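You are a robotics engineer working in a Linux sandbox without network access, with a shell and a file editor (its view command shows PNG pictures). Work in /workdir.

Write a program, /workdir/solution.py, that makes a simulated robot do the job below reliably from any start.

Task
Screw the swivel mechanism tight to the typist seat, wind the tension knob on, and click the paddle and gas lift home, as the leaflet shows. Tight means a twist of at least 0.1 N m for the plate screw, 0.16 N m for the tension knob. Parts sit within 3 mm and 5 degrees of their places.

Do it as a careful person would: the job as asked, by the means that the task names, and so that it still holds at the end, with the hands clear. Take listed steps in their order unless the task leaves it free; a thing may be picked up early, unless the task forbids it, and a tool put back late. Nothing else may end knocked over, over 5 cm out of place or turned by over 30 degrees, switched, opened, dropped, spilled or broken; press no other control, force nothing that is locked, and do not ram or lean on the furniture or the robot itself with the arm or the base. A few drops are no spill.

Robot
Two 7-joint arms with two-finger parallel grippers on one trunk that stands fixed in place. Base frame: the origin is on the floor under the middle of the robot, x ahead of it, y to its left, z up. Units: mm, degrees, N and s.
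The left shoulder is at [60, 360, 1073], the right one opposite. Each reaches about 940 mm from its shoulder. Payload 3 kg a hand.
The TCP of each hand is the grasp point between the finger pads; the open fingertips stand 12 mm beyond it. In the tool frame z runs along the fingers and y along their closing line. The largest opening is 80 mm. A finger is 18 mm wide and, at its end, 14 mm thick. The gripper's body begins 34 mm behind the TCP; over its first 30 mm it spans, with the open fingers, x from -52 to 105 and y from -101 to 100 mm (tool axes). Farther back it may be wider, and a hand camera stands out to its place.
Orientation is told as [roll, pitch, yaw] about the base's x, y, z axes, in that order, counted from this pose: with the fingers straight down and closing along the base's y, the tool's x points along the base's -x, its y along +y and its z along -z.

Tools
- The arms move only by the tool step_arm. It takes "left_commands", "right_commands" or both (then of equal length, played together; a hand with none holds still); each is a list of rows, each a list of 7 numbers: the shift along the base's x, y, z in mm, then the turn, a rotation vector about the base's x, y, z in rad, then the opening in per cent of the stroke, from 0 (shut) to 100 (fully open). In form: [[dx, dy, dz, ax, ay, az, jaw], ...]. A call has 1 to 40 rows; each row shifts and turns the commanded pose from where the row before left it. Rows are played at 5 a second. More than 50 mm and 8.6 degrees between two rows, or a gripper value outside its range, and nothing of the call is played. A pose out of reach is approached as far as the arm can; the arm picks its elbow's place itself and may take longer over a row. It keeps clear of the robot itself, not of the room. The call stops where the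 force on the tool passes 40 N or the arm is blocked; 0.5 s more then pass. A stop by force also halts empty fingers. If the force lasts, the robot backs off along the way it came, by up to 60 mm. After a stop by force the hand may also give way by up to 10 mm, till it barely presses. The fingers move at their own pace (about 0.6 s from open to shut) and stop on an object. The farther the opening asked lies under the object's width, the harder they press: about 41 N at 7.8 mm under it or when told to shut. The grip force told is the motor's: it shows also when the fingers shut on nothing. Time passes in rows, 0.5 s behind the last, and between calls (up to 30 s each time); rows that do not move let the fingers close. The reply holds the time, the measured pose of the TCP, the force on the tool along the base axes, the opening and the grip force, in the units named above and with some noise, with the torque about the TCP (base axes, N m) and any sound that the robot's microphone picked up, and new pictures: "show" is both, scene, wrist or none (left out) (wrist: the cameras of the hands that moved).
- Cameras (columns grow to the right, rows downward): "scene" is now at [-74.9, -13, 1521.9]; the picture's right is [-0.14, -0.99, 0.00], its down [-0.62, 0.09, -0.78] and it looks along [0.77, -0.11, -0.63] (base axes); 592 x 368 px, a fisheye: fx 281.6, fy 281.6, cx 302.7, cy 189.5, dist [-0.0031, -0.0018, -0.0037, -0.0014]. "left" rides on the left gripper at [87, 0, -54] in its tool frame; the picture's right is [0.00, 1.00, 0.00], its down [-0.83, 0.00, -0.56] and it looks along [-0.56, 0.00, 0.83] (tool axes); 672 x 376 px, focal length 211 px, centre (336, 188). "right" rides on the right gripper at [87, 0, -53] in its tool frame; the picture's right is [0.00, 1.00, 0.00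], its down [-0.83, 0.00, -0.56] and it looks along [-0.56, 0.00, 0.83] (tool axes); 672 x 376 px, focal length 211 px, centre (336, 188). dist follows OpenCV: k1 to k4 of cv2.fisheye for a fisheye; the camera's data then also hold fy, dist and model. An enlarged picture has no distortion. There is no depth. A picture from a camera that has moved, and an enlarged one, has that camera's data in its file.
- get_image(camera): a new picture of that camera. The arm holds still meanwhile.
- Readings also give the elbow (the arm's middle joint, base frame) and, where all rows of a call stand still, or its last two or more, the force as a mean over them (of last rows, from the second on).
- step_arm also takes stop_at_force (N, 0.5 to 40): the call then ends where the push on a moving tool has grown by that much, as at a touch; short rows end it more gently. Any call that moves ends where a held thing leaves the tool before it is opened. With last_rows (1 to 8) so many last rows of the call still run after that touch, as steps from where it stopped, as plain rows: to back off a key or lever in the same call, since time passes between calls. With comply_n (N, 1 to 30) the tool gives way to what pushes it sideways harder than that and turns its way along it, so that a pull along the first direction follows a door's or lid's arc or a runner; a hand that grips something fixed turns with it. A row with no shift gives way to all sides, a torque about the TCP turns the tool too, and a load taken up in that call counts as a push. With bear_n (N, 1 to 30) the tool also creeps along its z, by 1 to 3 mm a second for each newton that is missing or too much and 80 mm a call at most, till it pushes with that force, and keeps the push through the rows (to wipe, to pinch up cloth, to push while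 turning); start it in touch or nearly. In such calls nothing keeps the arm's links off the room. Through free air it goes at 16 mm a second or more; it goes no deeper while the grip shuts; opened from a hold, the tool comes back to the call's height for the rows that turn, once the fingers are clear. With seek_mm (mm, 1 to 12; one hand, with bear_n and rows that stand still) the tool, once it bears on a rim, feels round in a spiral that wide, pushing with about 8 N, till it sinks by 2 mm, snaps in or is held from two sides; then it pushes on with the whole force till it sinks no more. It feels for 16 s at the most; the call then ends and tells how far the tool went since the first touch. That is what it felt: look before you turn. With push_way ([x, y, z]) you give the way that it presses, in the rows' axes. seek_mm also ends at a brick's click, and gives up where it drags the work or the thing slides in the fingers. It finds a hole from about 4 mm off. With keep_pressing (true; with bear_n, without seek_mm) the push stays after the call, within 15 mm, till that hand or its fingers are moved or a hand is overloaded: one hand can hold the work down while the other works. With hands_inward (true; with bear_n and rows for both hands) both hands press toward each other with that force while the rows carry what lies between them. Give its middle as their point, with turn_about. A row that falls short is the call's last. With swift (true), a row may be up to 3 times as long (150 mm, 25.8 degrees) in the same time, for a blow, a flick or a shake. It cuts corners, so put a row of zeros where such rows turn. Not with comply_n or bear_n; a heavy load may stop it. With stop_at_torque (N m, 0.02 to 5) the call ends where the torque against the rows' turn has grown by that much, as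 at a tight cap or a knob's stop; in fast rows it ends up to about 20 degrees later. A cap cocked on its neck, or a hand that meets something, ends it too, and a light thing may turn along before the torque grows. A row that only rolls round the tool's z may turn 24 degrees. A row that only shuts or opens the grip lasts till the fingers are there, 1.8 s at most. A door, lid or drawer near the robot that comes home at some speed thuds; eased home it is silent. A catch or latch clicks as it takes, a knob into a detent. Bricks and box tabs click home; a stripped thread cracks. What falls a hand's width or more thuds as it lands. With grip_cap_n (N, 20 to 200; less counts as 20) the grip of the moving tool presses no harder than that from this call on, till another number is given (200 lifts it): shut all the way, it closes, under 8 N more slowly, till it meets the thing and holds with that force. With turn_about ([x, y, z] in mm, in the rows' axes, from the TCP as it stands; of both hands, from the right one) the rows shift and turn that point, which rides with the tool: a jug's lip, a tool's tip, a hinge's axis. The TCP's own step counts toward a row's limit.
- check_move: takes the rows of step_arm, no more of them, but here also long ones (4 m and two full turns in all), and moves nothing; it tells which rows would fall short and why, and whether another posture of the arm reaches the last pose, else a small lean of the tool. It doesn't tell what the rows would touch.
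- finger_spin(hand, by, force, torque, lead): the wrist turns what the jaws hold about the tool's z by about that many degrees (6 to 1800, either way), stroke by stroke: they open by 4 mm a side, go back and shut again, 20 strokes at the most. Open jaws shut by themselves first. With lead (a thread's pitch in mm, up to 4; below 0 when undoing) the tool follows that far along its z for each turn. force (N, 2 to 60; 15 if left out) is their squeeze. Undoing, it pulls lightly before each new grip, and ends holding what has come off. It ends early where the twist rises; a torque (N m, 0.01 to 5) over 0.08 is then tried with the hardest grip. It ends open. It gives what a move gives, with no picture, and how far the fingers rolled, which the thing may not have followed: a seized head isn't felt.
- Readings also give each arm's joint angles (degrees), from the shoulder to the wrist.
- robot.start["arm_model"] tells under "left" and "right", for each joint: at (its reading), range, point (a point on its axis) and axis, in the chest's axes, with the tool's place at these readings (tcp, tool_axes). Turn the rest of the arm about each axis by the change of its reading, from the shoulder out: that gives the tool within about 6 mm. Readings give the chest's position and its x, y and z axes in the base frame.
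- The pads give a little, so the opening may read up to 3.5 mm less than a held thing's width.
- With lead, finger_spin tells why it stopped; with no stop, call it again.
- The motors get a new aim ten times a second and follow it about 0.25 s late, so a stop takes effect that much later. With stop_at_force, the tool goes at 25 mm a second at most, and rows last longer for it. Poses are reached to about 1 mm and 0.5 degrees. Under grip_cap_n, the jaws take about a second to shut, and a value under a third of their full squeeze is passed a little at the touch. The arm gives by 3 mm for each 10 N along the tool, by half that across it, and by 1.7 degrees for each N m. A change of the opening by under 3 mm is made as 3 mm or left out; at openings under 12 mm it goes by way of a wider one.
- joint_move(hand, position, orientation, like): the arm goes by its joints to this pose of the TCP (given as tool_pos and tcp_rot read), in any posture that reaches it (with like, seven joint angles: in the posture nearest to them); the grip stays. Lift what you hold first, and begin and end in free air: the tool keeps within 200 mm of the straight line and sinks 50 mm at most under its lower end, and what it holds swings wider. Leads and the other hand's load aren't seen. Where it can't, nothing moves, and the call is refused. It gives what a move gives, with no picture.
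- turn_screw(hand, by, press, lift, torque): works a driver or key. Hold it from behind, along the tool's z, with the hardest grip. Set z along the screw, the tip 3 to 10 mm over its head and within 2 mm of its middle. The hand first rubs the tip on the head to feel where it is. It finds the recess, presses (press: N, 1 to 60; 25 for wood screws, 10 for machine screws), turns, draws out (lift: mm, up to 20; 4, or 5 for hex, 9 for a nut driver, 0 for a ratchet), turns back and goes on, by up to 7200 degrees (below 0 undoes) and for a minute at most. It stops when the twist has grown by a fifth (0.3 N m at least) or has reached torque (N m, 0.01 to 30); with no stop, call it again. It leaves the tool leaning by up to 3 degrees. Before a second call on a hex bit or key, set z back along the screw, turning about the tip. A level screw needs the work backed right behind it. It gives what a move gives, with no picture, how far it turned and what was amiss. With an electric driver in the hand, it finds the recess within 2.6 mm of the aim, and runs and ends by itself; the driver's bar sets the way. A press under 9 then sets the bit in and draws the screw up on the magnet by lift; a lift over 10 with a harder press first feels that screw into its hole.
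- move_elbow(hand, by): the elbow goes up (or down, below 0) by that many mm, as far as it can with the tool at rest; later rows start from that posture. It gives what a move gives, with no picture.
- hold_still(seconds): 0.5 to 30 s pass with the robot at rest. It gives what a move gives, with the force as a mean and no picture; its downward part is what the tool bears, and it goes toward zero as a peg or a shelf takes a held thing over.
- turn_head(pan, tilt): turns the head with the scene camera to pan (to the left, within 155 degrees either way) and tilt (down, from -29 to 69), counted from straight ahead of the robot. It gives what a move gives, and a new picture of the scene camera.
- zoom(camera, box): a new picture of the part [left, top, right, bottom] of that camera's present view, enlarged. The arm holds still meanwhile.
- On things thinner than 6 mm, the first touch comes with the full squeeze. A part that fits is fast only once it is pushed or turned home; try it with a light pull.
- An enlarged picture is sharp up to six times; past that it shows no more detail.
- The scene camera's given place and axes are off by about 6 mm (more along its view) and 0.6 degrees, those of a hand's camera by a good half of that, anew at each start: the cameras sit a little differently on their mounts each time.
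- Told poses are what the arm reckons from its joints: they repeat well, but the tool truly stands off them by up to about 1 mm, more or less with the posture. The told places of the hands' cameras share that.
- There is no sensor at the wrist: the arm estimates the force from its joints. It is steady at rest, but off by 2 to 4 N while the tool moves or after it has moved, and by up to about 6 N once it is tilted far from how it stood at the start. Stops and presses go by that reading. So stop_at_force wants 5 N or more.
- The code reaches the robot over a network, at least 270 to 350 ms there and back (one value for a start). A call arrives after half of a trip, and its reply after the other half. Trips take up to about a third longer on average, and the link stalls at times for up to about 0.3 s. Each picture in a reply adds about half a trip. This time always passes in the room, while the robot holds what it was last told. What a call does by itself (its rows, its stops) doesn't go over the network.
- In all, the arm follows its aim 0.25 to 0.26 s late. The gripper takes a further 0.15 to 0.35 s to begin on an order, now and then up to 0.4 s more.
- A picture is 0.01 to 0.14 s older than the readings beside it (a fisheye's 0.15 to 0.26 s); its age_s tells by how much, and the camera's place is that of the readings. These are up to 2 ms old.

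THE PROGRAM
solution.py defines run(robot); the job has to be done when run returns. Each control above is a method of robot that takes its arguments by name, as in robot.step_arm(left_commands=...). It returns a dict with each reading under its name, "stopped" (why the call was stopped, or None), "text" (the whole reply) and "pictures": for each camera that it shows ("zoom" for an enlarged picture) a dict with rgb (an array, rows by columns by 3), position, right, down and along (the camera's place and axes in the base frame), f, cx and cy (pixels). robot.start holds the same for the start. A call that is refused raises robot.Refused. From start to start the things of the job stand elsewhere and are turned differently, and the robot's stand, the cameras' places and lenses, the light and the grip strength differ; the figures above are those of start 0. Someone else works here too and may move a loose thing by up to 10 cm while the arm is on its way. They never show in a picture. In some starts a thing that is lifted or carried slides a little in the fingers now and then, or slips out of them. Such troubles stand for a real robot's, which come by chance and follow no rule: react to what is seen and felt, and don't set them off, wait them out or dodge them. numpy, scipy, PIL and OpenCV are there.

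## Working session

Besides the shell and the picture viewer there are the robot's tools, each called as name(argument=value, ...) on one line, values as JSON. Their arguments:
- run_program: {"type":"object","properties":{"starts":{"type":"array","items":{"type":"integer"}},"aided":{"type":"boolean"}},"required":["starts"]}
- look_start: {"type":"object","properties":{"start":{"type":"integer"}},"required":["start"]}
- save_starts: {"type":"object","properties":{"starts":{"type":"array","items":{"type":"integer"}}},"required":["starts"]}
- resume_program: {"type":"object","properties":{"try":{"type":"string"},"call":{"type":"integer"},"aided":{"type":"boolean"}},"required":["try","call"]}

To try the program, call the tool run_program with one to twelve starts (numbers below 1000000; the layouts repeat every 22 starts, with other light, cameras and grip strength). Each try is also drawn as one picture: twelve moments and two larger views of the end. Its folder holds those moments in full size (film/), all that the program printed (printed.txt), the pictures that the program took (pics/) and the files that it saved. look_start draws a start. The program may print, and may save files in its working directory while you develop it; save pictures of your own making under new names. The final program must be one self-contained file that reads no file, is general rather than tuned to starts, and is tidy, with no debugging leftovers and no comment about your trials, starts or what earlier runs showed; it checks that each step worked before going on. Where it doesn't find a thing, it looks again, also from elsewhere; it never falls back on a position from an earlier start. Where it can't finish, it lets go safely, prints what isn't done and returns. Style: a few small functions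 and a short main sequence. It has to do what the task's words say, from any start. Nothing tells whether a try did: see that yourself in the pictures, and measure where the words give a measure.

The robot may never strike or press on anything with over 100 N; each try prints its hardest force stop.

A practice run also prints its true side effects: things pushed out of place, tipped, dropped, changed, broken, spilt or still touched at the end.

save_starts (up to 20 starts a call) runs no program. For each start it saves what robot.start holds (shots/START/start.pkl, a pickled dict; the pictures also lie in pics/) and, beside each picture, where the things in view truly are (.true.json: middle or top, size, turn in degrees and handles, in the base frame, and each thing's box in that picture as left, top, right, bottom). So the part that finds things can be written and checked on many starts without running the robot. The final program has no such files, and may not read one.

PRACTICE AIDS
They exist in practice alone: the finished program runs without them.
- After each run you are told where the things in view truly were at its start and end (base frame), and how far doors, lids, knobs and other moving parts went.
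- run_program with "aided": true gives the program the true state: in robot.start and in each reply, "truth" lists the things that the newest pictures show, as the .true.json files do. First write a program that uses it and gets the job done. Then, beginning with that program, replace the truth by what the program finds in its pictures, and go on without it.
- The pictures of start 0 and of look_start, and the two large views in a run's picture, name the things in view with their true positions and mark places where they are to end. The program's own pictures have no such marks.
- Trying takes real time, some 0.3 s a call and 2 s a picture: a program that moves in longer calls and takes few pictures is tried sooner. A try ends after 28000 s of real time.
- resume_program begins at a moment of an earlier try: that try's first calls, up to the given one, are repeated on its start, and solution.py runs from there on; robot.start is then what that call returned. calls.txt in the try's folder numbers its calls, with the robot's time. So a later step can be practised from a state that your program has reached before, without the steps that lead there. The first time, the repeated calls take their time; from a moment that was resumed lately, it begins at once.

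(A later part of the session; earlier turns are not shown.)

```bash
cd /workdir; cat src/g_handle.py src/h_steps.py; cat runs/026_start5/cm.txt | cut -c1-260 | head -70
```

```text
# ---------------------------------------------------------------- taking things up and putting them down

# pose: the tool in the part's frame; opening: before the fingers shut; widths: the least and most they then read
Grip = namedtuple('Grip', 'pose opening widths cost')
LEANS = (0, 15, -15, 25, -25, 35, -35, 45, -45)


def low_grip(thing, point, floor, depth, yaw, lean):
    """The tool in the thing's frame, with the point so deep along the fingers and their ends just over the floor."""
    hand = hand_at((0, 0, 0), yaw, lean)
    x, y, _ = apply(thing.pose, point) - apply(hand, [depth * np.clip(lean / 35, -0.7, 0.7), 0, depth])
    return inverse(thing.pose) @ shift(x, y, floor + 1.1 - apply(hand, fingers(0))[:, 2].min()) @ hand


def grips_from_above(thing, floor):
    """The ways to take a resting thing; a screw in a tight place may have to be taken askew."""
    part, yaw = thing.part, yaw_of(thing.pose)
    if part is SCREW:
        return [Grip(low_grip(thing, [0, 0, -min(abs(off), 50) / 12], floor, 8.5, yaw + off + flip, lean),
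                     22 + abs(off) / 12, (8, 20), abs(off) / 2 + abs(lean) / 8)
                for off, flip, lean in product(range(-85, 91, 5), (0, 180), range(-45, 41, 5))]
    if part is KNOB:
        return [Grip(low_grip(thing, [0, 0, 0], floor + 2, 0, side, lean), 58, (36, 44), abs(lean) / 2)
                for side, lean in product(range(0, 360, 20), LEANS)]
    if part is PADDLE:
        return [Grip(low_grip(thing, [0, 0, 0], floor + rise, 3, yaw + side, lean), 34, (15, 22), abs(lean) / 3 + rise)
                for (side, rise), lean in product(((90, 1), (270, 1), (0, 12), (180, 12)), LEANS)]
    if part is MECHANISM:
        return [Grip(hand_at(SOCKET - [0, 0, 12], side, lean), 60, (33, 39), abs(lean) / 2 + abs(side % 180 - 90) / 15)
                for side, lean in product(range(0, 360, 15), LEANS[:5])]
    across = [turn('z', side) @ hand_at((0, 0, 0), 0, lean + 90) for side, lean in product(range(0, 360, 10), (0, 180))]
    return [Grip(pose, 72, (46, 52), 20 * (1 + (thing.pose @ pose)[2, 2])) for pose in across]


def ease(scene, arm, thing, pose, opening):
    """How well the hand can work at a pose: by the room around it and by the ranges of the arm."""
    around = scene.solids(thing, 'bench', *(['seat'] if scene.inside(at(pose))[0] > 0 else []))
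    return -max(15 - room(around, arm, pose, opening), 0) ** 2 / 8 - max(abs(arm.split(pose)[1]) - 60, 0) / 20 \
        - max(arm.overreach(pose) + 30, 0) / 5


def choose(scene, arm, thing, grips, goals, *but):
    """The best grip, and the best goal for it, that leave the hand free at both ends; or None."""
    here, there = scene.solids(*but), scene.solids(thing)
    grips = sorted(grips, key=lambda grip: grip.cost)
    grips = islice((grip for grip in grips if free(here, arm, thing.pose @ grip.pose, grip.opening)), 40)
    for grip in sorted(grips, key=lambda grip: grip.cost - ease(scene, arm, thing, thing.pose @ grip.pose, grip.opening)):
        fits = [(ease(scene, arm, thing, goal @ grip.pose, grip.opening) - cost, goal)
                for goal, cost in goals if free(there, arm, goal @ grip.pose, grip.opening)]
        if fits:
            return grip, max(fits, key=lambda fit: fit[0])[1]
    return None


def take(scene, arm, thing, grip):
    """Look at the thing once more from just over it, come down on it and grip it."""
    part, arm.opening = thing.part, grip.opening
    travel(scene, arm, backed(thing.pose @ grip.pose))
    view = arm.shoot(at(thing.pose), extent(part) + 10)
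    seen = match_shape(view, part, [spun(thing.pose, yaw) for yaw in (0, -6, 6)], 8 * part.grain)
    if not seen or seen[0][0] < 0.7 * part.sure:
        raise Trouble(f'the {part.name} is no longer where it was')
    thing.pose = refined(view, part, thing.pose if part is KNOB else seen[0][1])
    if arm.feel(thing.pose @ grip.pose, force=12, step=4):
        raise Trouble(f'the fingers met something beside the {part.name}')
    if not grip.widths[0] < arm.grip(0) < grip.widths[1]:
        raise Trouble(f'the fingers missed the {part.name}')
    arm.load, arm.held = thing, inverse(grip.pose)


def let_go(arm, opening):
    """Open the fingers and draw them back."""
    if arm.load:
        arm.load.pose, arm.load = arm.pose @ arm.held, None
    arm.grip(opening)
    arm.move(backed(arm.aim), step=10)


def put(scene, arm, goal):
    """Set the load down at a pose and let it go."""
    thing, hand = arm.load, goal @ inverse(arm.held)
    travel(scene, arm, shift(z=6) @ backed(hand))
    arm.feel(shift(z=6) @ hand, force=8, step=5) or arm.feel(shift(z=0.3) @ hand, force=8, step=2)
    let_go(arm, arm.width + 14)
    thing.pose = goal


def carry(scene, arm, thing, goals):
    """Move a resting thing to one of the goals, each a pose with its cost; tells whether the hand found a way."""
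    choice = choose(scene, arm, thing, grips_from_above(thing, scene.floor(arm, at(thing.pose))[2]), goals)
    if choice:
        take(scene, arm, thing, choice[0])
        arm.move(shift(z=4) @ arm.aim, shift(z=4) @ backed(arm.aim), step=8)
        put(scene, arm, choice[1])
        find(scene, arm, thing)
    return bool(choice)


def resting_places(scene, arm, thing, near, keep_off=()):
    """Poses at which the thing can rest with room around it, the nearer to a point the cheaper."""
    rest = shift(*-scene.floor(arm, at(thing.pose))) @ thing.pose
    cloud = np.vstack([piece.mean(0) + share * (piece[::3] - piece.mean(0))
                       for piece in thing.part.pieces for share in (1, 0.6, 0.2)])
    steps, places = np.arange(-300, 301, 20), []
    for step in sorted(product(steps, steps), key=lambda step: np.hypot(*step)):
        spot = scene.floor(arm, near[:2] + step)
        on_seat, on_bench = scene.inside(spot)
        if on_seat > extent(thing.part) + 15 or (on_seat < 0 and on_bench > 35):
            solids = scene.solids(thing, 'bench', *(['seat'] if on_seat > 0 else [])) + list(keep_off)
            poses = (level(*spot, yaw) @ rest for yaw in range(0, 360, 15 if thing.part is LIFT else 45))
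            places += [(pose, np.hypot(*step) / 20) for pose in poses if gap(solids, apply(pose, cloud)).min() > 10]
        if len(places) > 80:
            break
    return places


def set_aside(scene, thing, keep_off):
    """Move a thing that is in the way to the nearest free place."""
    arm = scene.nearer(at(thing.pose))
    find(scene, arm, thing)
    if not carry(scene, arm, thing, resting_places(scene, arm, thing, at(thing.pose), keep_off)):
        raise Trouble(f'no free place for the {thing.part.name}')


# ---------------------------------------------------------------- making ready

def level_grips(screw, floor):
    """The ways to take a lying screw by its head with the hand nearly in line with it."""
    return [Grip(low_grip(screw, [0, 0, 0], floor, 8.5, yaw_of(screw.pose) + 180, -lean), 22, (8, 12), -lean)
            for lean in (72, 66, 60)]


def lies_ready(scene, screw):
    """Whether the screw lies at the near edge of the seat, its head toward the robot."""
    seat, half = scene.squared_seat()
    pose = inverse(seat) @ screw.pose
    return abs(pose[0, 3] + half[0] - 30) < 12 and abs(pose[1, 3]) < 100 and abs(wrap(yaw_of(pose) - 180)) < 20


def edge_places(scene, screw):
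    """The free places for a screw along the near edge of the seat, clear of where the lever will be."""
    seat, half = scene.squared_seat()
    taken = [at(other.pose) for other in scene.screws if other is not screw and other.pose is not None]
    taken += [apply(scene.seat, TAB * [1, 1, 0])]
    poses = [(seat @ level(30 - half[0], y, 0, 180) @ SCREW.rests[0], abs(y) / 20) for y in (-84, -42, 0, 42, 84)]
    return [(pose, cost) for pose, cost in poses if length(np.subtract(taken, at(pose))).min() > 32]


def pinch(scene, way):
    """Poses of both shut hands at the seat's sides from which they have room to draw it along the way."""
    seat, half = scene.squared_seat()
    solids = scene.solids('seat')
    for ahead in (-60, -85, -30, 0, 30):
        hands = [[seat @ hand_at((ahead, arm.sign * (half[1] + 19), -10), yaw * arm.sign, lean)
                  for yaw, lean in ((-90, 0), (90, 0))] for arm in scene.arms]
        hands = [[pose for pose in poses if free(solids, arm, pose, 0) and all(
            arm.reaches(moved) and room(solids, arm, moved, 0) > MARGIN
            for share in np.linspace(0, 1.2, 8) for moved in [shift(*share * way) @ pose])]
            for arm, poses in zip(scene.arms, hands)]
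        if all(hands):
            return [poses[0] for poses in hands]
    return None


def move_both(scene, step, rows, **options):
    """Shift both hands by so many equal steps, the first for the left hand and the second for the right."""
    commands = {}
    for arm, each in zip(scene.arms, step):
        commands.update(arm.commands(shift(*each * k) @ arm.aim for k in range(1, rows + 1)))
    stopped = scene.left.call('step_arm', **commands, **options)['stopped']
    for arm in scene.arms:
        arm.aim = arm.pose
    return stopped


def draw_seat(scene, hands, way):
    """Press the seat between both hands and slide it."""
    for arm, pose in zip(scene.arms, hands):
        arm.opening = 0
        cross(scene, arm, pose)
    inward = np.array([[0, -1.0, 0], [0, 1.0, 0]]) @ scene.squared_seat()[0][:3, :3].T
    middle = (at(scene.left.pose) - at(scene.right.pose)) / 2
    press = dict(bear_n=25, hands_inward=True, turn_about=list(map(float, middle)))
    move_both(scene, 2 * inward, 5)
    move_both(scene, 0 * inward, 6, **press)
    rows = int(np.ceil(length(way) / 5))
    stopped = move_both(scene, [way / rows] * 2, rows, **press)
    move_both(scene, -3 * inward, 6)
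    move_both(scene, [np.array([0, 0, 15.0])] * 2, 5)
    scene.move_seat(shift(*way * (0.5 if stopped else 0.9)) @ scene.seat)


def slide_seat(scene, goal):
    """Slide the seat's middle to a place; parts that are in the way are set aside."""
    for _ in range(6):
        way = np.r_[goal - at(scene.seat)[:2], 0]
        if length(way) < 12:
            return
        seat, half = scene.squared_seat()
        swept = solid(seat, np.r_[box(*np.c_[-half - 6, half + 6], (-99, 0)), box(*np.c_[-half, half], (0,)) + way], 60)
        gaps = {thing: gap([swept], apply(thing.pose, np.vstack(thing.part.pieces))).min() for thing in scene.loose()}
        hands = pinch(scene, way)
        if hands and min(gaps.values(), default=1) > 0:
            draw_seat(scene, hands, way)
            find_seat(scene, scene.nearer(at(scene.seat)))
        elif gaps:
            set_aside(scene, min(gaps, key=gaps.get), [(swept[0], swept[1] + [20, 50, 0], 0)])
    raise Trouble('the seat could not be moved')


def make_room(scene, screw):
    """Move what keeps the hand from a screw: a loose part, or else the seat."""
    arm = scene.nearer(at(screw.pose))
    grips = grips_from_above(screw, scene.floor(arm, at(screw.pose))[2])
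    for thing in scene.loose():
        if gap(thing.solids(), at(screw.pose)) < 130 and choose(scene, arm, screw, grips, edge_places(scene, screw), thing):
            return set_aside(scene, thing, [solid(screw.pose, box(*[(-70, 70)] * 3))])
    seat, half = scene.squared_seat()
    spot = apply(inverse(seat), at(screw.pose))[:2]
    away = -np.sign(spot) * (abs(spot) - half == max(abs(spot) - half))
    slide_seat(scene, at(seat)[:2] + 30 * away)


def lay_ready(scene, screw):
    """Bring a screw to the near edge of the seat; one that had to be taken askew needs a second go."""
    for _ in range(6):
        if lies_ready(scene, screw):
            return
        arms = sorted(scene.arms, key=lambda arm: length(at(screw.pose) - arm.shoulder) + 100 * arm.sign)
        if not any(carry(scene, arm, screw, edge_places(scene, screw)) for arm in arms):
            make_room(scene, screw)
    raise Trouble('a screw could not be laid ready')


def bring_seat_near(scene):
    """Slide the seat to where the arms reach all of its holes."""
    (x, y), (rack_x, rack_y) = at(scene.seat)[:2], at(scene.station)[:2]
    slide_seat(scene, np.minimum((x, y), (max(655, rack_x - 174), max(70, rack_y + 245))))
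-200 -30 -72
right [ 520. -200.  808.] every row is in reach {'stopped': None, 'every row is in reach': ''}
-200 -30 -60
right [ 520. -200.  808.] every row is in reach {'stopped': None, 'every row is in reach': ''}
-200 0 -72
right [ 520. -200.  808.] every row is in reach {'stopped': None, 'every row is in reach': ''}
-200 0 -60
right [ 520. -200.  808.] every row is in reach {'stopped': None, 'every row is in reach': ''}
-200 30 -72
right [ 520. -200.  808.] right hand would fall short: row 11, 12, 13, 14, 15, 16 (row 11: joint 4, 7 at its end (1 is at the shoulder); short by 18.0 mm and 12.0 degrees; another posture of the arm reaches the last pose) {'stopped': None, 'right hand would fa
-200 30 -60
right [ 520. -200.  808.] right hand would fall short: row 12, 13, 14, 15, 16 (row 12: joint 4, 6 at its end (1 is at the shoulder); short by 9.0 mm and 5.0 degrees; another posture of the arm reaches the last pose) {'stopped': None, 'right hand would fall sho
-200 60 -72
right [ 520. -200.  808.] every row is in reach {'stopped': None, 'every row is in reach': ''}
-200 60 -60
right [ 520. -200.  808.] every row is in reach {'stopped': None, 'every row is in reach': ''}
0 -30 -72
right [520.   0. 808.] every row is in reach {'stopped': None, 'every row is in reach': ''}
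0 -30 -60
right [520.   0. 808.] every row is in reach {'stopped': None, 'every row is in reach': ''}
0 0 -72
right [520.   0. 808.] every row is in reach {'stopped': None, 'every row is in reach': ''}
0 0 -60
right [520.   0. 808.] every row is in reach {'stopped': None, 'every row is in reach': ''}
0 30 -72
right [520.   0. 808.] right hand would fall short: row 14, 15, 16 (row 14: joint 5 at its end (1 is at the shoulder); short by 21.0 mm and 9.0 degrees; another posture of the arm reaches the last pose) {'stopped': None, 'right hand would fall short': 'row 14,
0 30 -60
right [520.   0. 808.] right hand would fall short: row 16 (row 16: joint 1, 5 at its end (1 is at the shoulder); short by 11.0 mm and 0.0 degrees; no clear posture reaches the last pose from here; it does with the tool turned by [6.0, 4.0, 13.0] degrees about
0 60 -72
right [520.   0. 808.] right hand would fall short: row 15, 16 (row 15: joint 2, 5 at its end (1 is at the shoulder); short by 60.0 mm and 1.0 degrees; another posture of the arm reaches the last pose) {'stopped': None, 'right hand would fall short': 'row 15, 
0 60 -60
right [520.   0. 808.] every row is in reach {'stopped': None, 'every row is in reach': ''}
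150 -30 -72
right [520. 150. 808.] every row is in reach {'stopped': None, 'every row is in reach': ''}
150 -30 -60
right [520. 150. 808.] every row is in reach {'stopped': None, 'every row is in reach': ''}
150 0 -72
right [520. 150. 808.] every row is in reach {'stopped': None, 'every row is in reach': ''}
150 0 -60
right [520. 150. 808.] every row is in reach {'stopped': None, 'every row is in reach': ''}
150 30 -72
right [520. 150. 808.] every row is in reach {'stopped': None, 'every row is in reach': ''}
150 30 -60
right [520. 150. 808.] every row is in reach {'stopped': None, 'every row is in reach': ''}
150 60 -72
right [520. 150. 808.] right hand would fall short: row 15, 16 (row 15: joint 2, 5 at its end (1 is at the shoulder); short by 92.0 mm and 1.0 degrees; another posture of the arm reaches the last pose) {'stopped': None, 'right hand would fall short': 'row 15, 
150 60 -60
right [520. 150. 808.] every row is in reach {'stopped': None, 'every row is in reach': ''}
(616, -335, 870) 0 -90
right [ 616. -335.  870.] right hand would fall short: row 12, 13, 14, 15, 16 (row 12: joint 5 at its end (1 is at the shoulder); short by 14.0 mm and 9.0 degrees; another posture of the arm reaches the last pose) {'stopped': None, 'right hand would fall short
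(616, -335, 870) 180 90
right [ 616. -335.  870.] right hand would fall short: row 10, 11, 12, 13, 14 (row 10: joint 5 at its end (1 is at the shoulder); short by 8.0 mm and 2.0 degrees; another posture of the arm reaches the last pose) {'stopped': None, 'right hand would fall short'
(616, -335, 870) 240 90
right [ 616. -335.  870.] every row is in reach {'stopped': None, 'every row is in reach': ''}
(616, -335, 870) 270 90
right [ 616. -335.  870.] every row is in reach {'stopped': None, 'every row is in reach': ''}
(616, -335, 870) -45 -90
right [ 616. -335.  870.] every row is in reach {'stopped': None, 'every row is in reach': ''}
(616, -335, 870) 60 -90
right [ 616. -335.  870.] every row is in reach {'stopped': None, 'every row is in reach': ''}
(682, 0, 980) 0 -90
right [682.   0. 980.] every row is in reach {'stopped': None, 'every row is in reach': ''}
(682, 0, 980) 180 90
right [682.   0. 980.] every row is in reach {'stopped': None, 'every row is in reach': ''}
(682, 0, 980) 240 90
right [682.   0. 980.] every row is in reach {'stopped': None, 'every row is in reach': ''}
(682, 0, 980) 270 90
right [682.   0. 980.] every row is in reach {'stopped': None, 'every row is in reach': ''}
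(682, 0, 980) -45 -90
right [682.   0. 980.] every row is in reach {'stopped': None, 'every row is in reach': ''}
```

```bash
cd /workdir; cat runs/026_start5/cm.txt | cut -c1-330 | tail -n +71; cat dev/hooks.py dev/x2.py dev/fake.py dev/off.py dev/see.py dev/build.sh
```

```text
(682, 0, 980) 60 -90
right [682.   0. 980.] every row is in reach {'stopped': None, 'every row is in reach': ''}


# ======== dev hooks
import pickle, os, sys, time, traceback
from PIL import Image
np.set_printoptions(precision=1, suppress=True, linewidth=220)
TRUE={}; SHOTS=[0]; VERBOSE=[1]
def say(*a):
    if VERBOSE[0]: print(*a,flush=True)
class Proxy:
    def __init__(s,robot,n=0): s.robot,s.n,s.start,s.Refused,s.truth=robot,n,robot.start,robot.Refused,[]
    def __getattr__(s,name):
        f=getattr(s.robot,name)
        def g(**k):
            s.n+=1; r=f(**k); s.last=r
            if name in('zoom','get_image','turn_head'): s.truth=r.get('truth',[])
            extra=' | '.join(l for l in r['text'].split('\n') if l.startswith(('heard','stopped','fingers','strokes','sank','seek','went')))
            if r.get('stopped') or 'heard' in extra or name=='finger_spin' or 'seek_mm' in k: say(f'   #{s.n} {name} >',brief(r))
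            return r
        return g
def brief(r):
    return ' | '.join(l for l in r['text'].split('\n') if not l.startswith(('left_','right_','chest','head','clock','left joints','right joints','stops so','truth')))[:330]
_shoot=Arm.shoot
def shoot(self,point,half):
    v=_shoot(self,point,half); v.truth=self.robot.truth; v.n=self.robot.n
    os.makedirs('v',exist_ok=True)
    pickle.dump(dict(rgb=v.rgb.astype(np.uint8),f=v.f,centre=v.centre,told=v.told,pose=v.pose,point=point,half=half,tcp=self.pose,held=self.held,width=self.width,side=self.side,bench=self.bench,truth=v.truth,by=[f.name for f in traceback.extract_stack()[-5:-1]]),open(f'v/{v.n:04d}.pkl','wb'))
    return v
Arm.shoot=shoot
def draw(view,name,pieces=None,pose=None,marks=()):
    im=view.rgb.astype(np.uint8).copy()
    if pieces is not None:
        for u in view.project(apply(pose,outline(view,pieces,pose,5)[0])): cv2.circle(im,(int(u[0]),int(u[1])),0,(255,0,255),-1)
    for m in marks:
        u=view.project(m); cv2.drawMarker(im,(int(u[0]),int(u[1])),(0,255,0),cv2.MARKER_CROSS,9)
    Image.fromarray(im).save(f'd{view.n:04d}_{name}.png')
def true(scene,name,near=None,cam=None):
    if cam: scene.robot.get_image(camera=cam)
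    T=[t for t in scene.robot.truth if name in t['name']]
    if near is not None: T=sorted(T,key=lambda t:length(np.array(t['centre'])-near))[:1]
    return [(t['centre'],t.get('yaw'),t.get('tilt')) for t in T]
def pp(pose): return 'None' if pose is None else f'{at(pose)} y{yaw_of(pose):.1f}'
def show(a,tag=''):
    r=a.readings; h=a.side
    say(tag,'#',a.robot.n,r['clock'],r[h+'_tool_pos'],r[h+'_tcp_rot'],'F',r[h+'_contact_force'],'w',a.width,'q',[int(q) for q in r[h+'_joint angles']])
PARTS={p.name:p for p in (MECHANISM,SCREW,KNOB,PADDLE,LIFT,DRIVER)}
def allthings(scene): return [scene.mechanism,scene.knob,scene.paddle,scene.lift,scene.driver,*scene.screws]
def checkpoint(scene,name):
    T=allthings(scene)
    S=dict(n=scene.robot.n,scene={k:v for k,v in vars(scene).items() if isinstance(v,(np.ndarray,int,float,set))},things=[{k:v for k,v in vars(t).items() if k!='part'} for t in T],
           arms=[dict({k:v for k,v in vars(a).items() if k not in('robot','readings','load')},load=T.index(a.load) if a.load else None) for a in scene.arms],readings={k:v for k,v in scene.left.readings.items() if k not in('pictures','truth')})
    pickle.dump(S,open(f'ck_{name}.pkl','wb')); say('CHECKPOINT',name,'call',S['n'],'clock',scene.left.readings['clock'])
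def restore(robot,path):
    S=pickle.load(open(path,'rb')); p=Proxy(robot,S['n']); p.start=S['readings']; scene=Scene(p); vars(scene).update(S['scene']); T=allthings(scene)
    for t,d in zip(T,S['things']): vars(t).update(d)
    for a,d in zip(scene.arms,S['arms']): vars(a).update(d); a.load=None if d['load'] is None else T[d['load']]
    return scene
def wrapf(name,after):
    f=globals()[name]
    def g(*a,**k):
        r=f(*a,**k); after(r,*a,**k); return r
    globals()[name]=g
wrapf('overview',lambda r,s:say('overview',pp(s.seat),at(s.station)))
wrapf('calibrate',lambda r,s,a:say('calibrate',a.side,at(a.mount),Rotation.from_matrix(a.mount[:3,:3]).as_rotvec(degrees=True).round(2).tolist(),pp(s.seat),true(s,'seat')))
wrapf('find_driver',lambda r,s:say('driver',at(s.station),true(s,'electric')))
wrapf('matches',lambda r,s,a,v,t,near,reach:VERBOSE[0]>1 and say('  matches',v.n,t.part.name,near[:2].round(),[(round(float(c),2),*at(p)[:2].round().tolist()) for c,p in r[:3]]))
wrapf('inspect',lambda r,s,a,t,p:say(' inspect',s.robot.n,t.part.name,r,pp(t.pose) if r else p,true(s,t.part.name,p)))
wrapf('take',lambda r,s,a,t,g:(say(' take',a.side,t.part.name,pp(t.pose),'lean',a.split(a.pose)[0],'cost',round(g.cost,1),'w',a.width,'#',s.robot.n)))
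wrapf('put',lambda r,s,a,g:(say(' put',pp(g),'#',s.robot.n)))
wrapf('move_both',lambda r,s,*a,**k:say('  both',r,at(s.left.pose),s.left.force,at(s.right.pose),s.right.force))
wrapf('find_seat',lambda r,s,a:say('seat',a.side,pp(s.seat),true(s,'seat')))
def run(robot):
    scene=restore(robot,'/workdir/runs/023_start5/ck_survey.pkl')
    for s in scene.screws: lay_ready(scene,s)
    checkpoint(scene,'laid')
    bring_seat_near(scene)
    checkpoint(scene,'near')
# kinematic stand-in for planning tests: perception is replaced by the stored poses
exec(open('/workdir/dev/off.py').read())
import time
class Fake:
    Refused=type('Refused',(Exception,),{})
    def __init__(s,readings): s.start=dict(readings); s.r=dict(readings); s.n=0; s.rows=0; s.worst=-999; s.truth=[]
    def step_arm(s,**k):
        s.n+=1
        for side in('left','right'):
            rows=k.get(side+'_commands') or []
            assert len(rows)<=40
            for r in rows:
                assert length(r[:3])<=50.01 and length(r[3:6])<=np.radians(8.6),r
                s.r[side+'_tool_pos']=np.add(s.r[side+'_tool_pos'],r[:3])
                s.r[side+'_tcp_rot']=(Rotation.from_rotvec(r[3:6])*Rotation.from_euler('xyz',s.r[side+'_tcp_rot'],degrees=True)).as_euler('xyz',degrees=True)
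                s.r[side+'_gripper_width']=r[6]*.8; s.rows+=1
        return dict(s.r,stopped=None,text='')
def take(scene,arm,thing,grip):
    arm.opening=grip.opening
    travel(scene, arm, backed(thing.pose @ grip.pose))
    arm.feel(thing.pose@grip.pose,step=4); arm.grip(np.mean(grip.widths))
    arm.load,arm.held=thing,inverse(grip.pose); LOG.append(f'{arm.side[0]}:{thing.part.name.split()[-1]}({grip.cost:.0f})')
def find(scene,arm,thing): look(scene,arm,scene.floor(arm,at(thing.pose)),15+1.25*extent(thing.part))
def find_seat(scene,arm): look(scene,arm,at(scene.seat),110)
Arm.shoot=lambda s,p,h:None
LOG=[]
h=open('/workdir/dev/hooks.py').read()
exec(h[h.index('def allthings'):h.index('def wrapf')].replace("p=Proxy(robot,S['n']); p.start=S['readings']","p=Fake(S['readings'])"))
def why(scene,arm,pose,opening,*but):
    names=[n for n in FIXTURES]+['seat']+[t.part.name for t in scene.things() for _ in t.solids()]
    out=[(round(room([s],arm,pose,opening),1),n) for s,n in zip(scene.solids(),names)]
    return sorted(out)[:3],round(arm.overreach(pose)),round(arm.split(pose)[1])
from layouts import layout
def make(k,rng):
    S=pickle.load(open(f'/workdir/shots/{k}/start.pkl','rb')); scene=Scene(Fake(S)); T={}
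    for t in layout(k): T.setdefault(t['name'],[]).append(t)
    g=lambda n:T[n][0]; c=lambda n:g(n)['centre'][:2]
    scene.seat=level(*c('typist seat'),795,g('typist seat')['yaw'])
    scene.station=shift(*c('electric cross screwdriver'),740); scene.driver.pose=scene.station@DRIVER.rests[0]
    scene.mechanism.pose=level(*c('swivel mechanism'),740,g('swivel mechanism')['yaw'])@shift(-24)
    scene.knob.pose=shift(*c('tension knob'),740)
    scene.paddle.pose=level(*c('lever paddle'),740,g('lever paddle')['yaw']-90)@shift(0,-29)
    l=g('short gas lift'); scene.lift.pose=level(*l['centre'][:2],740,l['yaw']+(0 if k==0 else 81 if k==5 else rng.uniform(0,360)))@LIFT.rests[0 if l['tilt']>45 else 1]@shift(z=19*(l['tilt']>45))
    scene.screws=[Thing(SCREW,level(*t['centre'][:2],740,rng.uniform(0,360))@shift(5.7)@SCREW.rests[0]) for t in T['plate screw']]
    for a in scene.arms: a.move(a.home)
    return scene
def why2(scene,arm,pose,opening,but=()):
    names=[n for n in FIXTURES]+['seat']+[t.part.name for t in scene.things() if t not in but for _ in t.solids()]
    P=np.vstack([HAND,fingers(opening)]); out=[]
    for s,n in zip(scene.solids(*but),names):
        g=gap([s],apply(pose,P)); out.append((round(float(g.min()),1),n,P[g.argmin()].round().astype(int).tolist()))
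    return [o for o in sorted(out) if o[0]<5]

_draw=draw_seat
def draw_seat(scene,hands,way): LOG.append(f'seat{way[:2].round()}'); _draw(scene,hands,way)
# offline helpers: loads the sources
import sys,glob,pickle; sys.path.insert(0,'/workdir/dev')
for f in sorted(glob.glob('/workdir/src/*.py')): exec(compile(open(f).read(),f,'exec'))
from sheet import sheet
np.set_printoptions(precision=2, suppress=True, linewidth=200)
def unlog(e):
    v=View.__new__(View); v.rgb=e['rgb'].astype(np.float32); v.f=e['f']; v.centre=e['centre']; v.told=e['told']; v.pose=e['pose']; return v
def overlay(view,pieces,pose,crop=None,size=200,img=None):
    im=(view.rgb if img is None else np.dstack([img]*3) if img.ndim==2 else img).clip(0,255).astype(np.uint8)
    u=view.project(apply(pose,outline(view,pieces,pose,3)[0]))
    if crop:
        c=view.project(at(pose)); s=size/(2*crop*view.f/length(at(pose)-at(view.pose)))
        im=cv2.warpAffine(im,np.array([[s,0,size/2-s*(c[0]-.5)],[0,s,size/2-s*(c[1]-.5)]]),(size,size),flags=cv2.INTER_CUBIC); u=(u-c)*s+size/2+.5
    else: im=im.copy()
    for p in u: cv2.circle(im,(int(p[0]),int(p[1])),0,(255,0,255),-1)
    return im
def load(run,n):
    e=pickle.load(open(glob.glob(f'/workdir/runs/{run}/v/{n:04d}.pkl')[0],'rb')); v=unlog(e); v.e=e; v.n=n; return v
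def views(run):
    return [load(run,int(f[-8:-4])) for f in sorted(glob.glob(f'/workdir/runs/{run}/v/*.pkl'))]
def label(im,t):
    im=np.ascontiguousarray(np.clip(im,0,255).astype(np.uint8)); cv2.putText(im,str(t),(4,26),0,.9,(255,0,255),2); return im
def bright(im,g=.65): return 255*(np.clip(im,0,255)/255.)**g
exec(open('/workdir/dev/off.py').read())
run,cols,scale=sys.argv[1],int(sys.argv[2]),float(sys.argv[3])
V=[load(run,int(n)) for n in sys.argv[4:]] or views(run)
sheet([label(bright(v.rgb,.8),v.n) for v in V],cols,'/workdir/my/a.png',scale)
#!/bin/bash
# dev/build.sh experiment.py  -> solution.py for practice; without argument the plain program
cd /workdir
if [ -z "$1" ]; then cat src/*.py > solution.py; else cat src/*.py dev/hooks.py "$@" > solution.py; fi
python3 -m py_compile solution.py
```

View /workdir/start0/pics/000_scene.png

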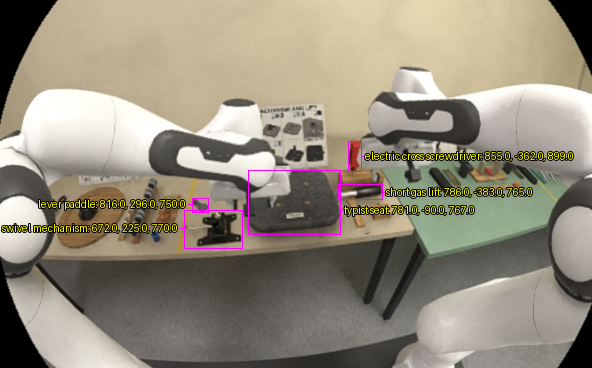

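```bash
cd /workdir; ls runs my shots | head -120; cat dev/layouts.py; python3 dev/layouts.py; cat runs/023_start5/printed.txt | tail -40
```

```text
my:
a.png
b.png
scenes.png

runs:
002_start0
003_start0
004_start0
005_start0
006_start0
007_start2
007_start3
008_start2
008_start3
009_start1
009_start2
010_start1
011_start1
012_start0
012_start8
012_start9
013_start0
014_start0
015_start0
016_start0
017_start0
018_start0
019_start0
020_start5
021_start5
022_start10
022_start5
023_start5
024_start5
025_start5
026_start5

shots:
0
1
10
11
2
3
4
5
6
7
8
9
import json,glob
def layout(k):
    out={}
    for f in glob.glob(f'/workdir/shots/{k}/pics/*.true.json'):
        d=json.load(open(f))
        for t in (d if isinstance(d,list) else d['things']): out[(t['name'],tuple(t['centre']))]=t
    return list(out.values())
if __name__=='__main__':
    for k in range(12):
        print(k,' | '.join(f"{t['name'].split()[-1][:5]} {t['centre'][0]:.0f},{t['centre'][1]:.0f} y{t.get('yaw',0):.0f}"+(f" t{t['tilt']}" if 'lift' in t['name'] else '') for t in layout(k)))
0 seat 781,-90 y-90 | mecha 672,225 y93 | screw 659,-526 y-157 | screw 725,-443 y134 | screw 579,-351 y-137 | screw 584,-174 y-163 | knob 833,153 y145 | paddl 816,296 y-133 | lift 786,-383 y2 t91 | screw 855,-362 y-90
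1 seat 709,-17 y2 | mecha 671,340 y111 | screw 540,-260 y-154 | knob 911,380 y124 | paddl 820,344 y-84 | lift 540,-334 y39 t91 | screw 805,-263 y-90 | o 800,-263 y0 | screw 805,-348 y-90
2 seat 707,-32 y-90 | mecha 691,297 y-117 | screw 532,-314 y-173 | screw 556,-402 y-104 | screw 725,-293 y-81 | knob 897,355 y-65 | paddl 898,259 y-80 | lift 647,-422 y-125 t91 | screw 805,-263 y-90 | screw 805,-348 y-90 | o 800,-263 y0
3 seat 768,-82 y-94 | mecha 678,225 y-172 | screw 539,-375 y-49 | screw 567,-521 y-149 | screw 714,-480 y-130 | knob 847,159 y-132 | paddl 895,248 y-10 | lift 718,-408 y-176 t0 | screw 805,-362 y-90 | screw 805,-447 y-90 | o 800,-362 y0
4 seat 718,70 y-89 | mecha 677,403 y45 | screw 718,-317 y-177 | screw 553,-229 y162 | screw 726,-282 y-96 | screw 739,-189 y79 | knob 845,315 y-85 | paddl 904,393 y-159 | lift 605,-359 y121 t91 | screw 805,-213 y-90 | screw 805,-298 y-90
5 seat 731,9 y-90 | mecha 675,309 y88 | screw 533,-99 y-14 | screw 550,-60 y91 | screw 648,-421 y-150 | screw 726,-280 y167 | knob 801,301 y-42 | paddl 885,331 y-180 | lift 547,-404 y89 t91 | screw 805,-263 y-90 | o 800,-263 y0 | screw 805,-348 y-90 | shaft 806,-263 y0
6 seat 764,83 y-92 | mecha 618,398 y-84 | screw 554,-314 y-130 | screw 536,-191 y-97 | screw 565,-100 y-55 | screw 554,26 y-68 | knob 875,315 y-144 | paddl 901,464 y154 | lift 672,-251 y-84 t91 | screw 805,-162 y-90 | screw 805,-247 y-90 | o 800,-162 y0 | shaft 806,-162 y0
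7 seat 738,-136 y-92 | mecha 622,274 y84 | screw 543,-346 y92 | screw 679,-479 y-116 | screw 549,-155 y-71 | knob 588,113 y175 | paddl 852,166 y-169 | lift 542,-484 y79 t91 | screw 805,-362 y-90 | screw 805,-447 y-90 | o 800,-362 y0
8 seat 740,69 y-84 | mecha 629,405 y145 | screw 555,-230 y-107 | screw 743,-212 y159 | screw 533,-78 y-153 | screw 726,-284 y38 | knob 878,347 y40 | paddl 897,431 y-10 | lift 583,-361 y-140 t91 | screw 805,-213 y-90 | screw 805,-298 y-90 | o 800,-213 y0 | shaft 806,-213 y0
9 seat 752,130 y87 | mecha 672,451 y-2 | screw 565,-295 y76 | screw 648,-80 y93 | screw 557,-166 y176 | screw 547,-245 y158 | knob 900,351 y-94 | paddl 904,460 y81 | lift 687,-305 y-116 t91 | screw 805,-162 y-90 | screw 805,-247 y-90 | o 800,-162 y0 | shaft 806,-162 y0
10 seat 712,141 y-92 | mecha 717,454 y-96 | screw 680,-199 y59 | screw 569,-81 y-149 | screw 520,-197 y-174 | screw 539,-155 y-58 | knob 945,364 y-154 | paddl 921,464 y-139 | lift 566,-311 y-49 t91 | screw 805,-163 y-90 | screw 805,-248 y-90 | o 800,-163 y0 | shaft 806,-163 y0
11 seat 758,-1 y179 | mecha 645,359 y-104 | screw 524,-161 y-140 | screw 571,-403 y-58 | screw 683,-295 y-168 | knob 853,244 y52 | paddl 902,380 y149 | lift 689,-383 y-114 t91 | screw 805,-262 y-90 | screw 805,-347 y-90 | o 800,-262 y0 | shaft 806,-262 y0
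  matches 55 screw [ 640. -272.] [(0.53, 721.0, -278.0), (0.44, 649.0, -294.0)]
  matches 57 screw [ 721. -278.] [(0.88, 734.0, -280.0), (0.49, 722.0, -280.0), (0.29, 739.0, -288.0)]
 inspect 57 screw True [ 732.8 -280.   745.4] y-12.4 [([726.0, -280.0, 744.0], 167.0, 77)]
  matches 59 screw [ 550. -272.] [(0.35, 614.0, -293.0), (0.35, 609.0, -293.0), (0.34, 631.0, -295.0)]
  matches 61 screw [ 640. -363.] [(0.44, 619.0, -399.0), (0.42, 572.0, -417.0), (0.42, 606.0, -422.0)]
  matches 63 screw [ 640. -182.] []
  matches 65 screw [ 640. -182.] [(0.44, 599.0, -150.0), (0.4, 588.0, -128.0), (0.37, 609.0, -156.0)]
  matches 67 screw [ 731. -272.] [(0.48, 712.0, -245.0), (0.41, 716.0, -235.0), (0.38, 787.0, -187.0)]
  matches 69 screw [ 550. -363.] [(0.5, 577.0, -416.0), (0.49, 578.0, -402.0), (0.49, 578.0, -413.0)]
  matches 71 screw [ 550. -182.] [(0.84, 529.0, -101.0), (0.56, 540.0, -97.0), (0.38, 524.0, -113.0)]
  matches 73 screw [ 529. -101.] [(0.86, 529.0, -102.0), (0.5, 540.0, -97.0), (0.35, 523.0, -111.0)]
 inspect 73 screw True [ 529.3 -101.8  745.4] y-142.6 [([533.0, -99.0, 744.0], -14.0, 78)]
  matches 75 screw [540. -97.] [(0.35, 523.0, -111.0), (0.23, 538.0, -87.0)]
  matches 77 screw [540. -97.] [(0.31, 522.0, -92.0), (0.29, 522.0, -107.0), (0.21, 537.0, -86.0)]
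 inspect 77 screw False [540.  -97.1 745.4] [([533.0, -99.0, 744.0], -14.0, 78)]
  matches 79 screw [ 731. -363.] [(0.81, 656.0, -423.0), (0.57, 646.0, -420.0), (0.41, 650.0, -364.0)]
  matches 81 screw [ 656. -423.] [(0.67, 656.0, -422.0), (0.42, 646.0, -421.0), (0.36, 640.0, -411.0)]
 inspect 81 screw True [ 655.4 -422.5  745.4] y-19.9 [([648.0, -421.0, 744.0], -150.0, 78)]
  matches 83 screw [ 646. -420.] [(0.38, 639.0, -433.0), (0.33, 641.0, -411.0), (0.3, 645.0, -403.0)]
  matches 85 screw [ 646. -420.] [(0.35, 654.0, -430.0), (0.34, 637.0, -424.0), (0.34, 647.0, -430.0)]
 inspect 85 screw False [ 645.7 -420.4  745.4] [([648.0, -421.0, 744.0], -150.0, 78)]
  matches 87 screw [ 731. -182.] [(0.41, 712.0, -218.0), (0.37, 714.0, -240.0)]
  matches 89 screw [ 731. -182.] [(0.34, 812.0, -156.0), (0.33, 672.0, -161.0), (0.33, 676.0, -161.0)]
  matches 91 screw [640. -92.] [(0.45, 616.0, -16.0), (0.41, 605.0, -2.0), (0.4, 617.0, -10.0)]
  matches 93 screw [ 640. -453.] [(0.55, 561.0, -423.0), (0.46, 641.0, -423.0), (0.45, 571.0, -422.0)]
  matches 95 screw [ 561. -423.] [(0.53, 579.0, -405.0), (0.45, 565.0, -426.0), (0.42, 575.0, -416.0)]
  matches 97 screw [ 561. -423.] [(0.4, 561.0, -427.0), (0.33, 549.0, -427.0), (0.31, 579.0, -410.0)]
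 inspect 97 screw False [ 561.  -422.6  745.4] [([648.0, -421.0, 744.0], -150.0, 78)]
  matches 99 screw [ 821. -272.] [(0.48, 847.0, -226.0), (0.48, 825.0, -207.0), (0.4, 860.0, -323.0)]
  matches 101 screw [ 550. -453.] [(0.53, 564.0, -424.0), (0.52, 576.0, -401.0), (0.52, 577.0, -393.0)]
  matches 103 screw [ 564. -424.] [(0.51, 574.0, -408.0), (0.47, 562.0, -427.0), (0.44, 571.0, -415.0)]
  matches 105 screw [ 564. -424.] [(0.4, 553.0, -443.0), (0.27, 562.0, -435.0), (0.26, 565.0, -428.0)]
 inspect 105 screw False [ 564.  -424.2  745.4] [([648.0, -421.0, 744.0], -150.0, 78)]
  matches 107 screw [ 576. -401.] [(0.42, 576.0, -414.0), (0.41, 576.0, -397.0), (0.4, 570.0, -387.0)]
  matches 109 screw [ 576. -401.] [(0.42, 578.0, -414.0), (0.41, 581.0, -403.0), (0.37, 583.0, -391.0)]
 inspect 109 screw False [ 575.6 -400.6  745.4] [([648.0, -421.0, 744.0], -150.0, 78)]
  matches 111 screw [550. -92.] [(0.85, 546.0, -63.0), (0.47, 556.0, -58.0), (0.37, 631.0, -167.0)]
  matches 113 screw [546. -63.] [(0.84, 546.0, -64.0), (0.46, 556.0, -56.0), (0.29, 552.0, -71.0)]
 inspect 113 screw True [545.9 -63.4 745.4] y-139.7 [([550.0, -60.0, 744.0], 91.0, 78)]
CHECKPOINT survey call 113 clock 299.2
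```

```bash
cd /workdir; sed -i "s/wrapf('inspect',lambda r,s,a,t,p:/wrapf('inspect',lambda r,s,a,t,p,*k:/" dev/hooks.py; dev/build.sh dev/x2.py; ls runs/002_start0 runs/002_start0/pics runs/003_start0/pics | head -80; cat dev/e16.py dev/e17.py dev/e18.py
```

```text
runs/002_start0:
calls.txt
film
film.png
pics
printed.txt
solution.py

runs/002_start0/pics:
000_left.json
000_left.png
000_right.json
000_right.png
000_scene.json
000_scene.png
002_scene.json
002_scene.png
003_zoom.json
003_zoom.png
004_zoom.json
004_zoom.png
005_zoom.json
005_zoom.png
007_left.json
007_left.png
008_zoom.json
008_zoom.png
010_zoom.json
010_zoom.png
011_zoom.json
011_zoom.png

runs/003_start0/pics:
000_left.json
000_left.png
000_right.json
000_right.png
000_scene.json
000_scene.png
def run(robot):
    left,a,S=resume(robot,'/tmp/s018.pkl'); seat=S['seat']; a.mount=S['mount']; a.opening=0
    hole=apply(seat,HOLES[0])
    def st(tag,r):
        T=truth(robot,None,'right')
        print(tag,r['clock'],at(a.pose),a.force,r['right_torque'],[(t.get('now'),t['centre'],t.get('yaw')) for t in T if 'shaft' in t['name'] or (t['name']=='plate screw' and t['tilt']<30)]); brief(r)
    g=a.aim
    for k in range(1,14):
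        r=a.play([shift(z=-k)@g]*3); st(k,r)
        if k%4==0: draw(a.shoot(hole+[0,0,10],30),'drv')
        if a.force[2]>20: break
def run(robot):
    R=dict(robot.start); left,right=Arm(robot,'left',R),Arm(robot,'right',R)
    right.move(hand_at((350,-450,1150),180)); left.move(hand_at((350,450,1150),180))
    T={t['name']:t for t in truth(robot)}; t=T['typist seat']; seat0=level(*t['centre'][:2],795,t['yaw'])
    def views(a,name,half,specs):
        p=np.array(T[name]['centre'],float)
        for dist,yaw,lean in specs:
            g=look_pose(p,dist,yaw,lean)
            if a.stretch(g)>712: print('skip',name,dist,yaw,lean); continue
            up=lambda g:shift(z=max(0,1000-g[2,3]))@g
            a.play(a.path(a.aim,up(a.aim))+a.path(up(a.aim),up(g))+a.path(up(g),g))
            keep(a.shoot(p,half),name,truth=T[name])
    seat=calib(left,seat0)
    views(left,'swivel mechanism',125,((260,180,25),(260,90,10),(260,270,10),(260,180,-20),(260,100,-20),(260,260,-20),(260,0,0)))
    views(left,'tension knob',40,((200,180,30),(200,180,10),(200,240,20),(200,120,20)))
    views(left,'lever paddle',55,((200,180,34),(200,180,5),(200,240,20),(200,120,20),(200,240,0),(200,120,0)))
    left.move(shift(z=100)@left.aim,hand_at((350,450,1150),180))
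    seat=calib(right,seat0)
    views(right,'short gas lift',120,((330,180,30),(330,180,10),(330,240,10),(330,120,10)))
    right.move(hand_at((350,-450,1150),180))
    save(seat=seat,left=left.mount,right=right.mount,T=T)
def run(robot):
    left,right,S=resume(robot,'/tmp/s020.pkl'); seat=S['seat']
    for a in (left,right):
        az=bearing(at(seat)-a.shoulder)
        for dist,ds in ((200,(-130,0,130)),(120,(130,0,-130))):
            for d in ds:
                a.move(aimed(at(seat),dist,20,az,180-135*a.sign-d)); keep(a.shoot(at(seat),105),'spin',side=a.side,tcp=a.pose)
        keep(a.shoot(apply(a.pose,[0,0,3]),30),'fingers',side=a.side,tcp=a.pose,w=a.width)
        for r in (0,-60):
            p=at(seat)+r*np.array([np.cos(np.radians(az)),np.sin(np.radians(az)),0])
            g=hand_at(p+[0,0,12],az+180)
            a.opening=20
            a.move(shift(z=30)@g,shift(z=7)@g); f0=a.force; print(a.feel(shift(z=-7)@g),at(a.pose),a.force-f0,a.readings['clock']); brief(a.readings)
            if r==0: keep(a.shoot(apply(a.pose,[0,0,3]),30),'fingers',side=a.side,tcp=a.pose,w=a.width)
            a.move(shift(z=30)@g)
        a.move(shift(z=150)@g,hand_at((350,450*a.sign,1150),180))
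```

resume_program(try="023_start5", call=113, aided=true)

```text
start 5: the program crashed; ended at 369 s after 26 calls; force stops 0; side effects: none; picture: runs/027_start5/film.png
truly, at the start (base frame, mm): typist seat middle [731.0, 9.0, 767.0], turned -90.0 degrees; swivel mechanism middle [675.0, 309.0, 770.0], turned 88.0 degrees; plate screw middle [533.0, -99.0, 744.0], turned -14.0 degrees; plate screw middle [550.0, -60.0, 744.0], turned 91.0 degrees; plate screw middle [648.0, -421.0, 744.0], turned -150.0 degrees; plate screw middle [726.0, -280.0, 744.0], turned 167.0 degrees; tension knob middle [801.0, 301.0, 754.0], turned -42.0 degrees; lever paddle middle [885.0, 331.0, 750.0], turned -180.0 degrees; short gas lift middle [547.0, -404.0, 765.0], turned 89.0 degrees; electric cross screwdriver middle [805.0, -263.0, 899.0], turned -90.0 degrees; way bar (green end pushed in: it drives in; red: o middle [800.0, -263.0, 848.0], slid to 5.0 (shut -5.0, open 5.0); cross screwdriver middle [805.0, -348.0, 841.0], turned -90.0 degrees; electric cross screwdriver shaft middle [806.0, -263.0, 795.0], turned to -0.0 degrees (shut 0.0, open 360.0)
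truly, at the end (base frame, mm): typist seat middle [731.0, 9.0, 767.0], turned -90.0 degrees; swivel mechanism middle [675.0, 309.0, 770.0], turned 88.0 degrees; plate screw middle [607.0, -31.0, 799.0], turned -52.0 degrees; plate screw middle [550.0, -60.0, 744.0], turned 91.0 degrees; plate screw middle [608.0, 11.0, 799.0], turned -45.0 degrees; tension knob middle [801.0, 301.0, 754.0], turned -42.0 degrees; lever paddle middle [885.0, 331.0, 750.0], turned -180.0 degrees; short gas lift middle [547.0, -404.0, 765.0], turned 89.0 degrees; cross screwdriver middle [805.0, -348.0, 841.0], turned -90.0 degrees; electric cross screwdriver middle [805.0, -263.0, 899.0], turned -90.0 degrees
truly, parts that move: way bar (green end pushed in: it drives in; red: o slides from -5 (shut) to 5 (open) mm: 5 at the start, 5 to 5 on the way, 5 at the end; electric cross screwdriver shaft turns from 0 (shut) to 360 (open) degrees: -0 at the start, -0 to -0 on the way, -0 at the end
 take right screw [ 734.1 -280.6  745.4] y-12.0 lean [ -1.2 -24.9  -0. ] cost 8.1 w 9.6 # 117
 put [600.6  10.8 800.4] y180.0 # 123
 inspect 125 screw True [603.3  11.3 800.4] y-173.5 [([608.0, 11.0, 799.0], -45.0, 78)]
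 take right screw [ 530.  -102.   745.4] y-143.1 lean [ 15.3 -19.8   0. ] cost 3.1 w 9.6 # 129
 put [600.6 -31.2 800.4] y180.0 # 135
 inspect 137 screw True [601.9 -30.1 800.4] y178.4 [([607.0, -31.0, 799.0], -52.0, 78)]
 inspect 139 gas lift True [ 530.7 -400.2  765.2] y170.0 [([547.0, -404.0, 765.0], 89.0, 91)]
Traceback (most recent call last):
  File "solution.py", line 1134, in run
    for s in scene.screws: lay_ready(scene,s)
                           ~~~~~~~~~^^^^^^^^^
  File "solution.py", line 1053, in lay_ready
    make_room(scene, screw)
    ~~~~~~~~~^^^^^^^^^^^^^^
  File "solution.py", line 1039, in make_room
    return set_aside(scene, thing, [solid(screw.pose, box(*[(-70, 70)] * 3))])
  File "solution.py", line 944, in set_aside
    raise Trouble(f'no free place for the {thing.part.name}')
<run_path>.Trouble: no free place for the gas lift
```

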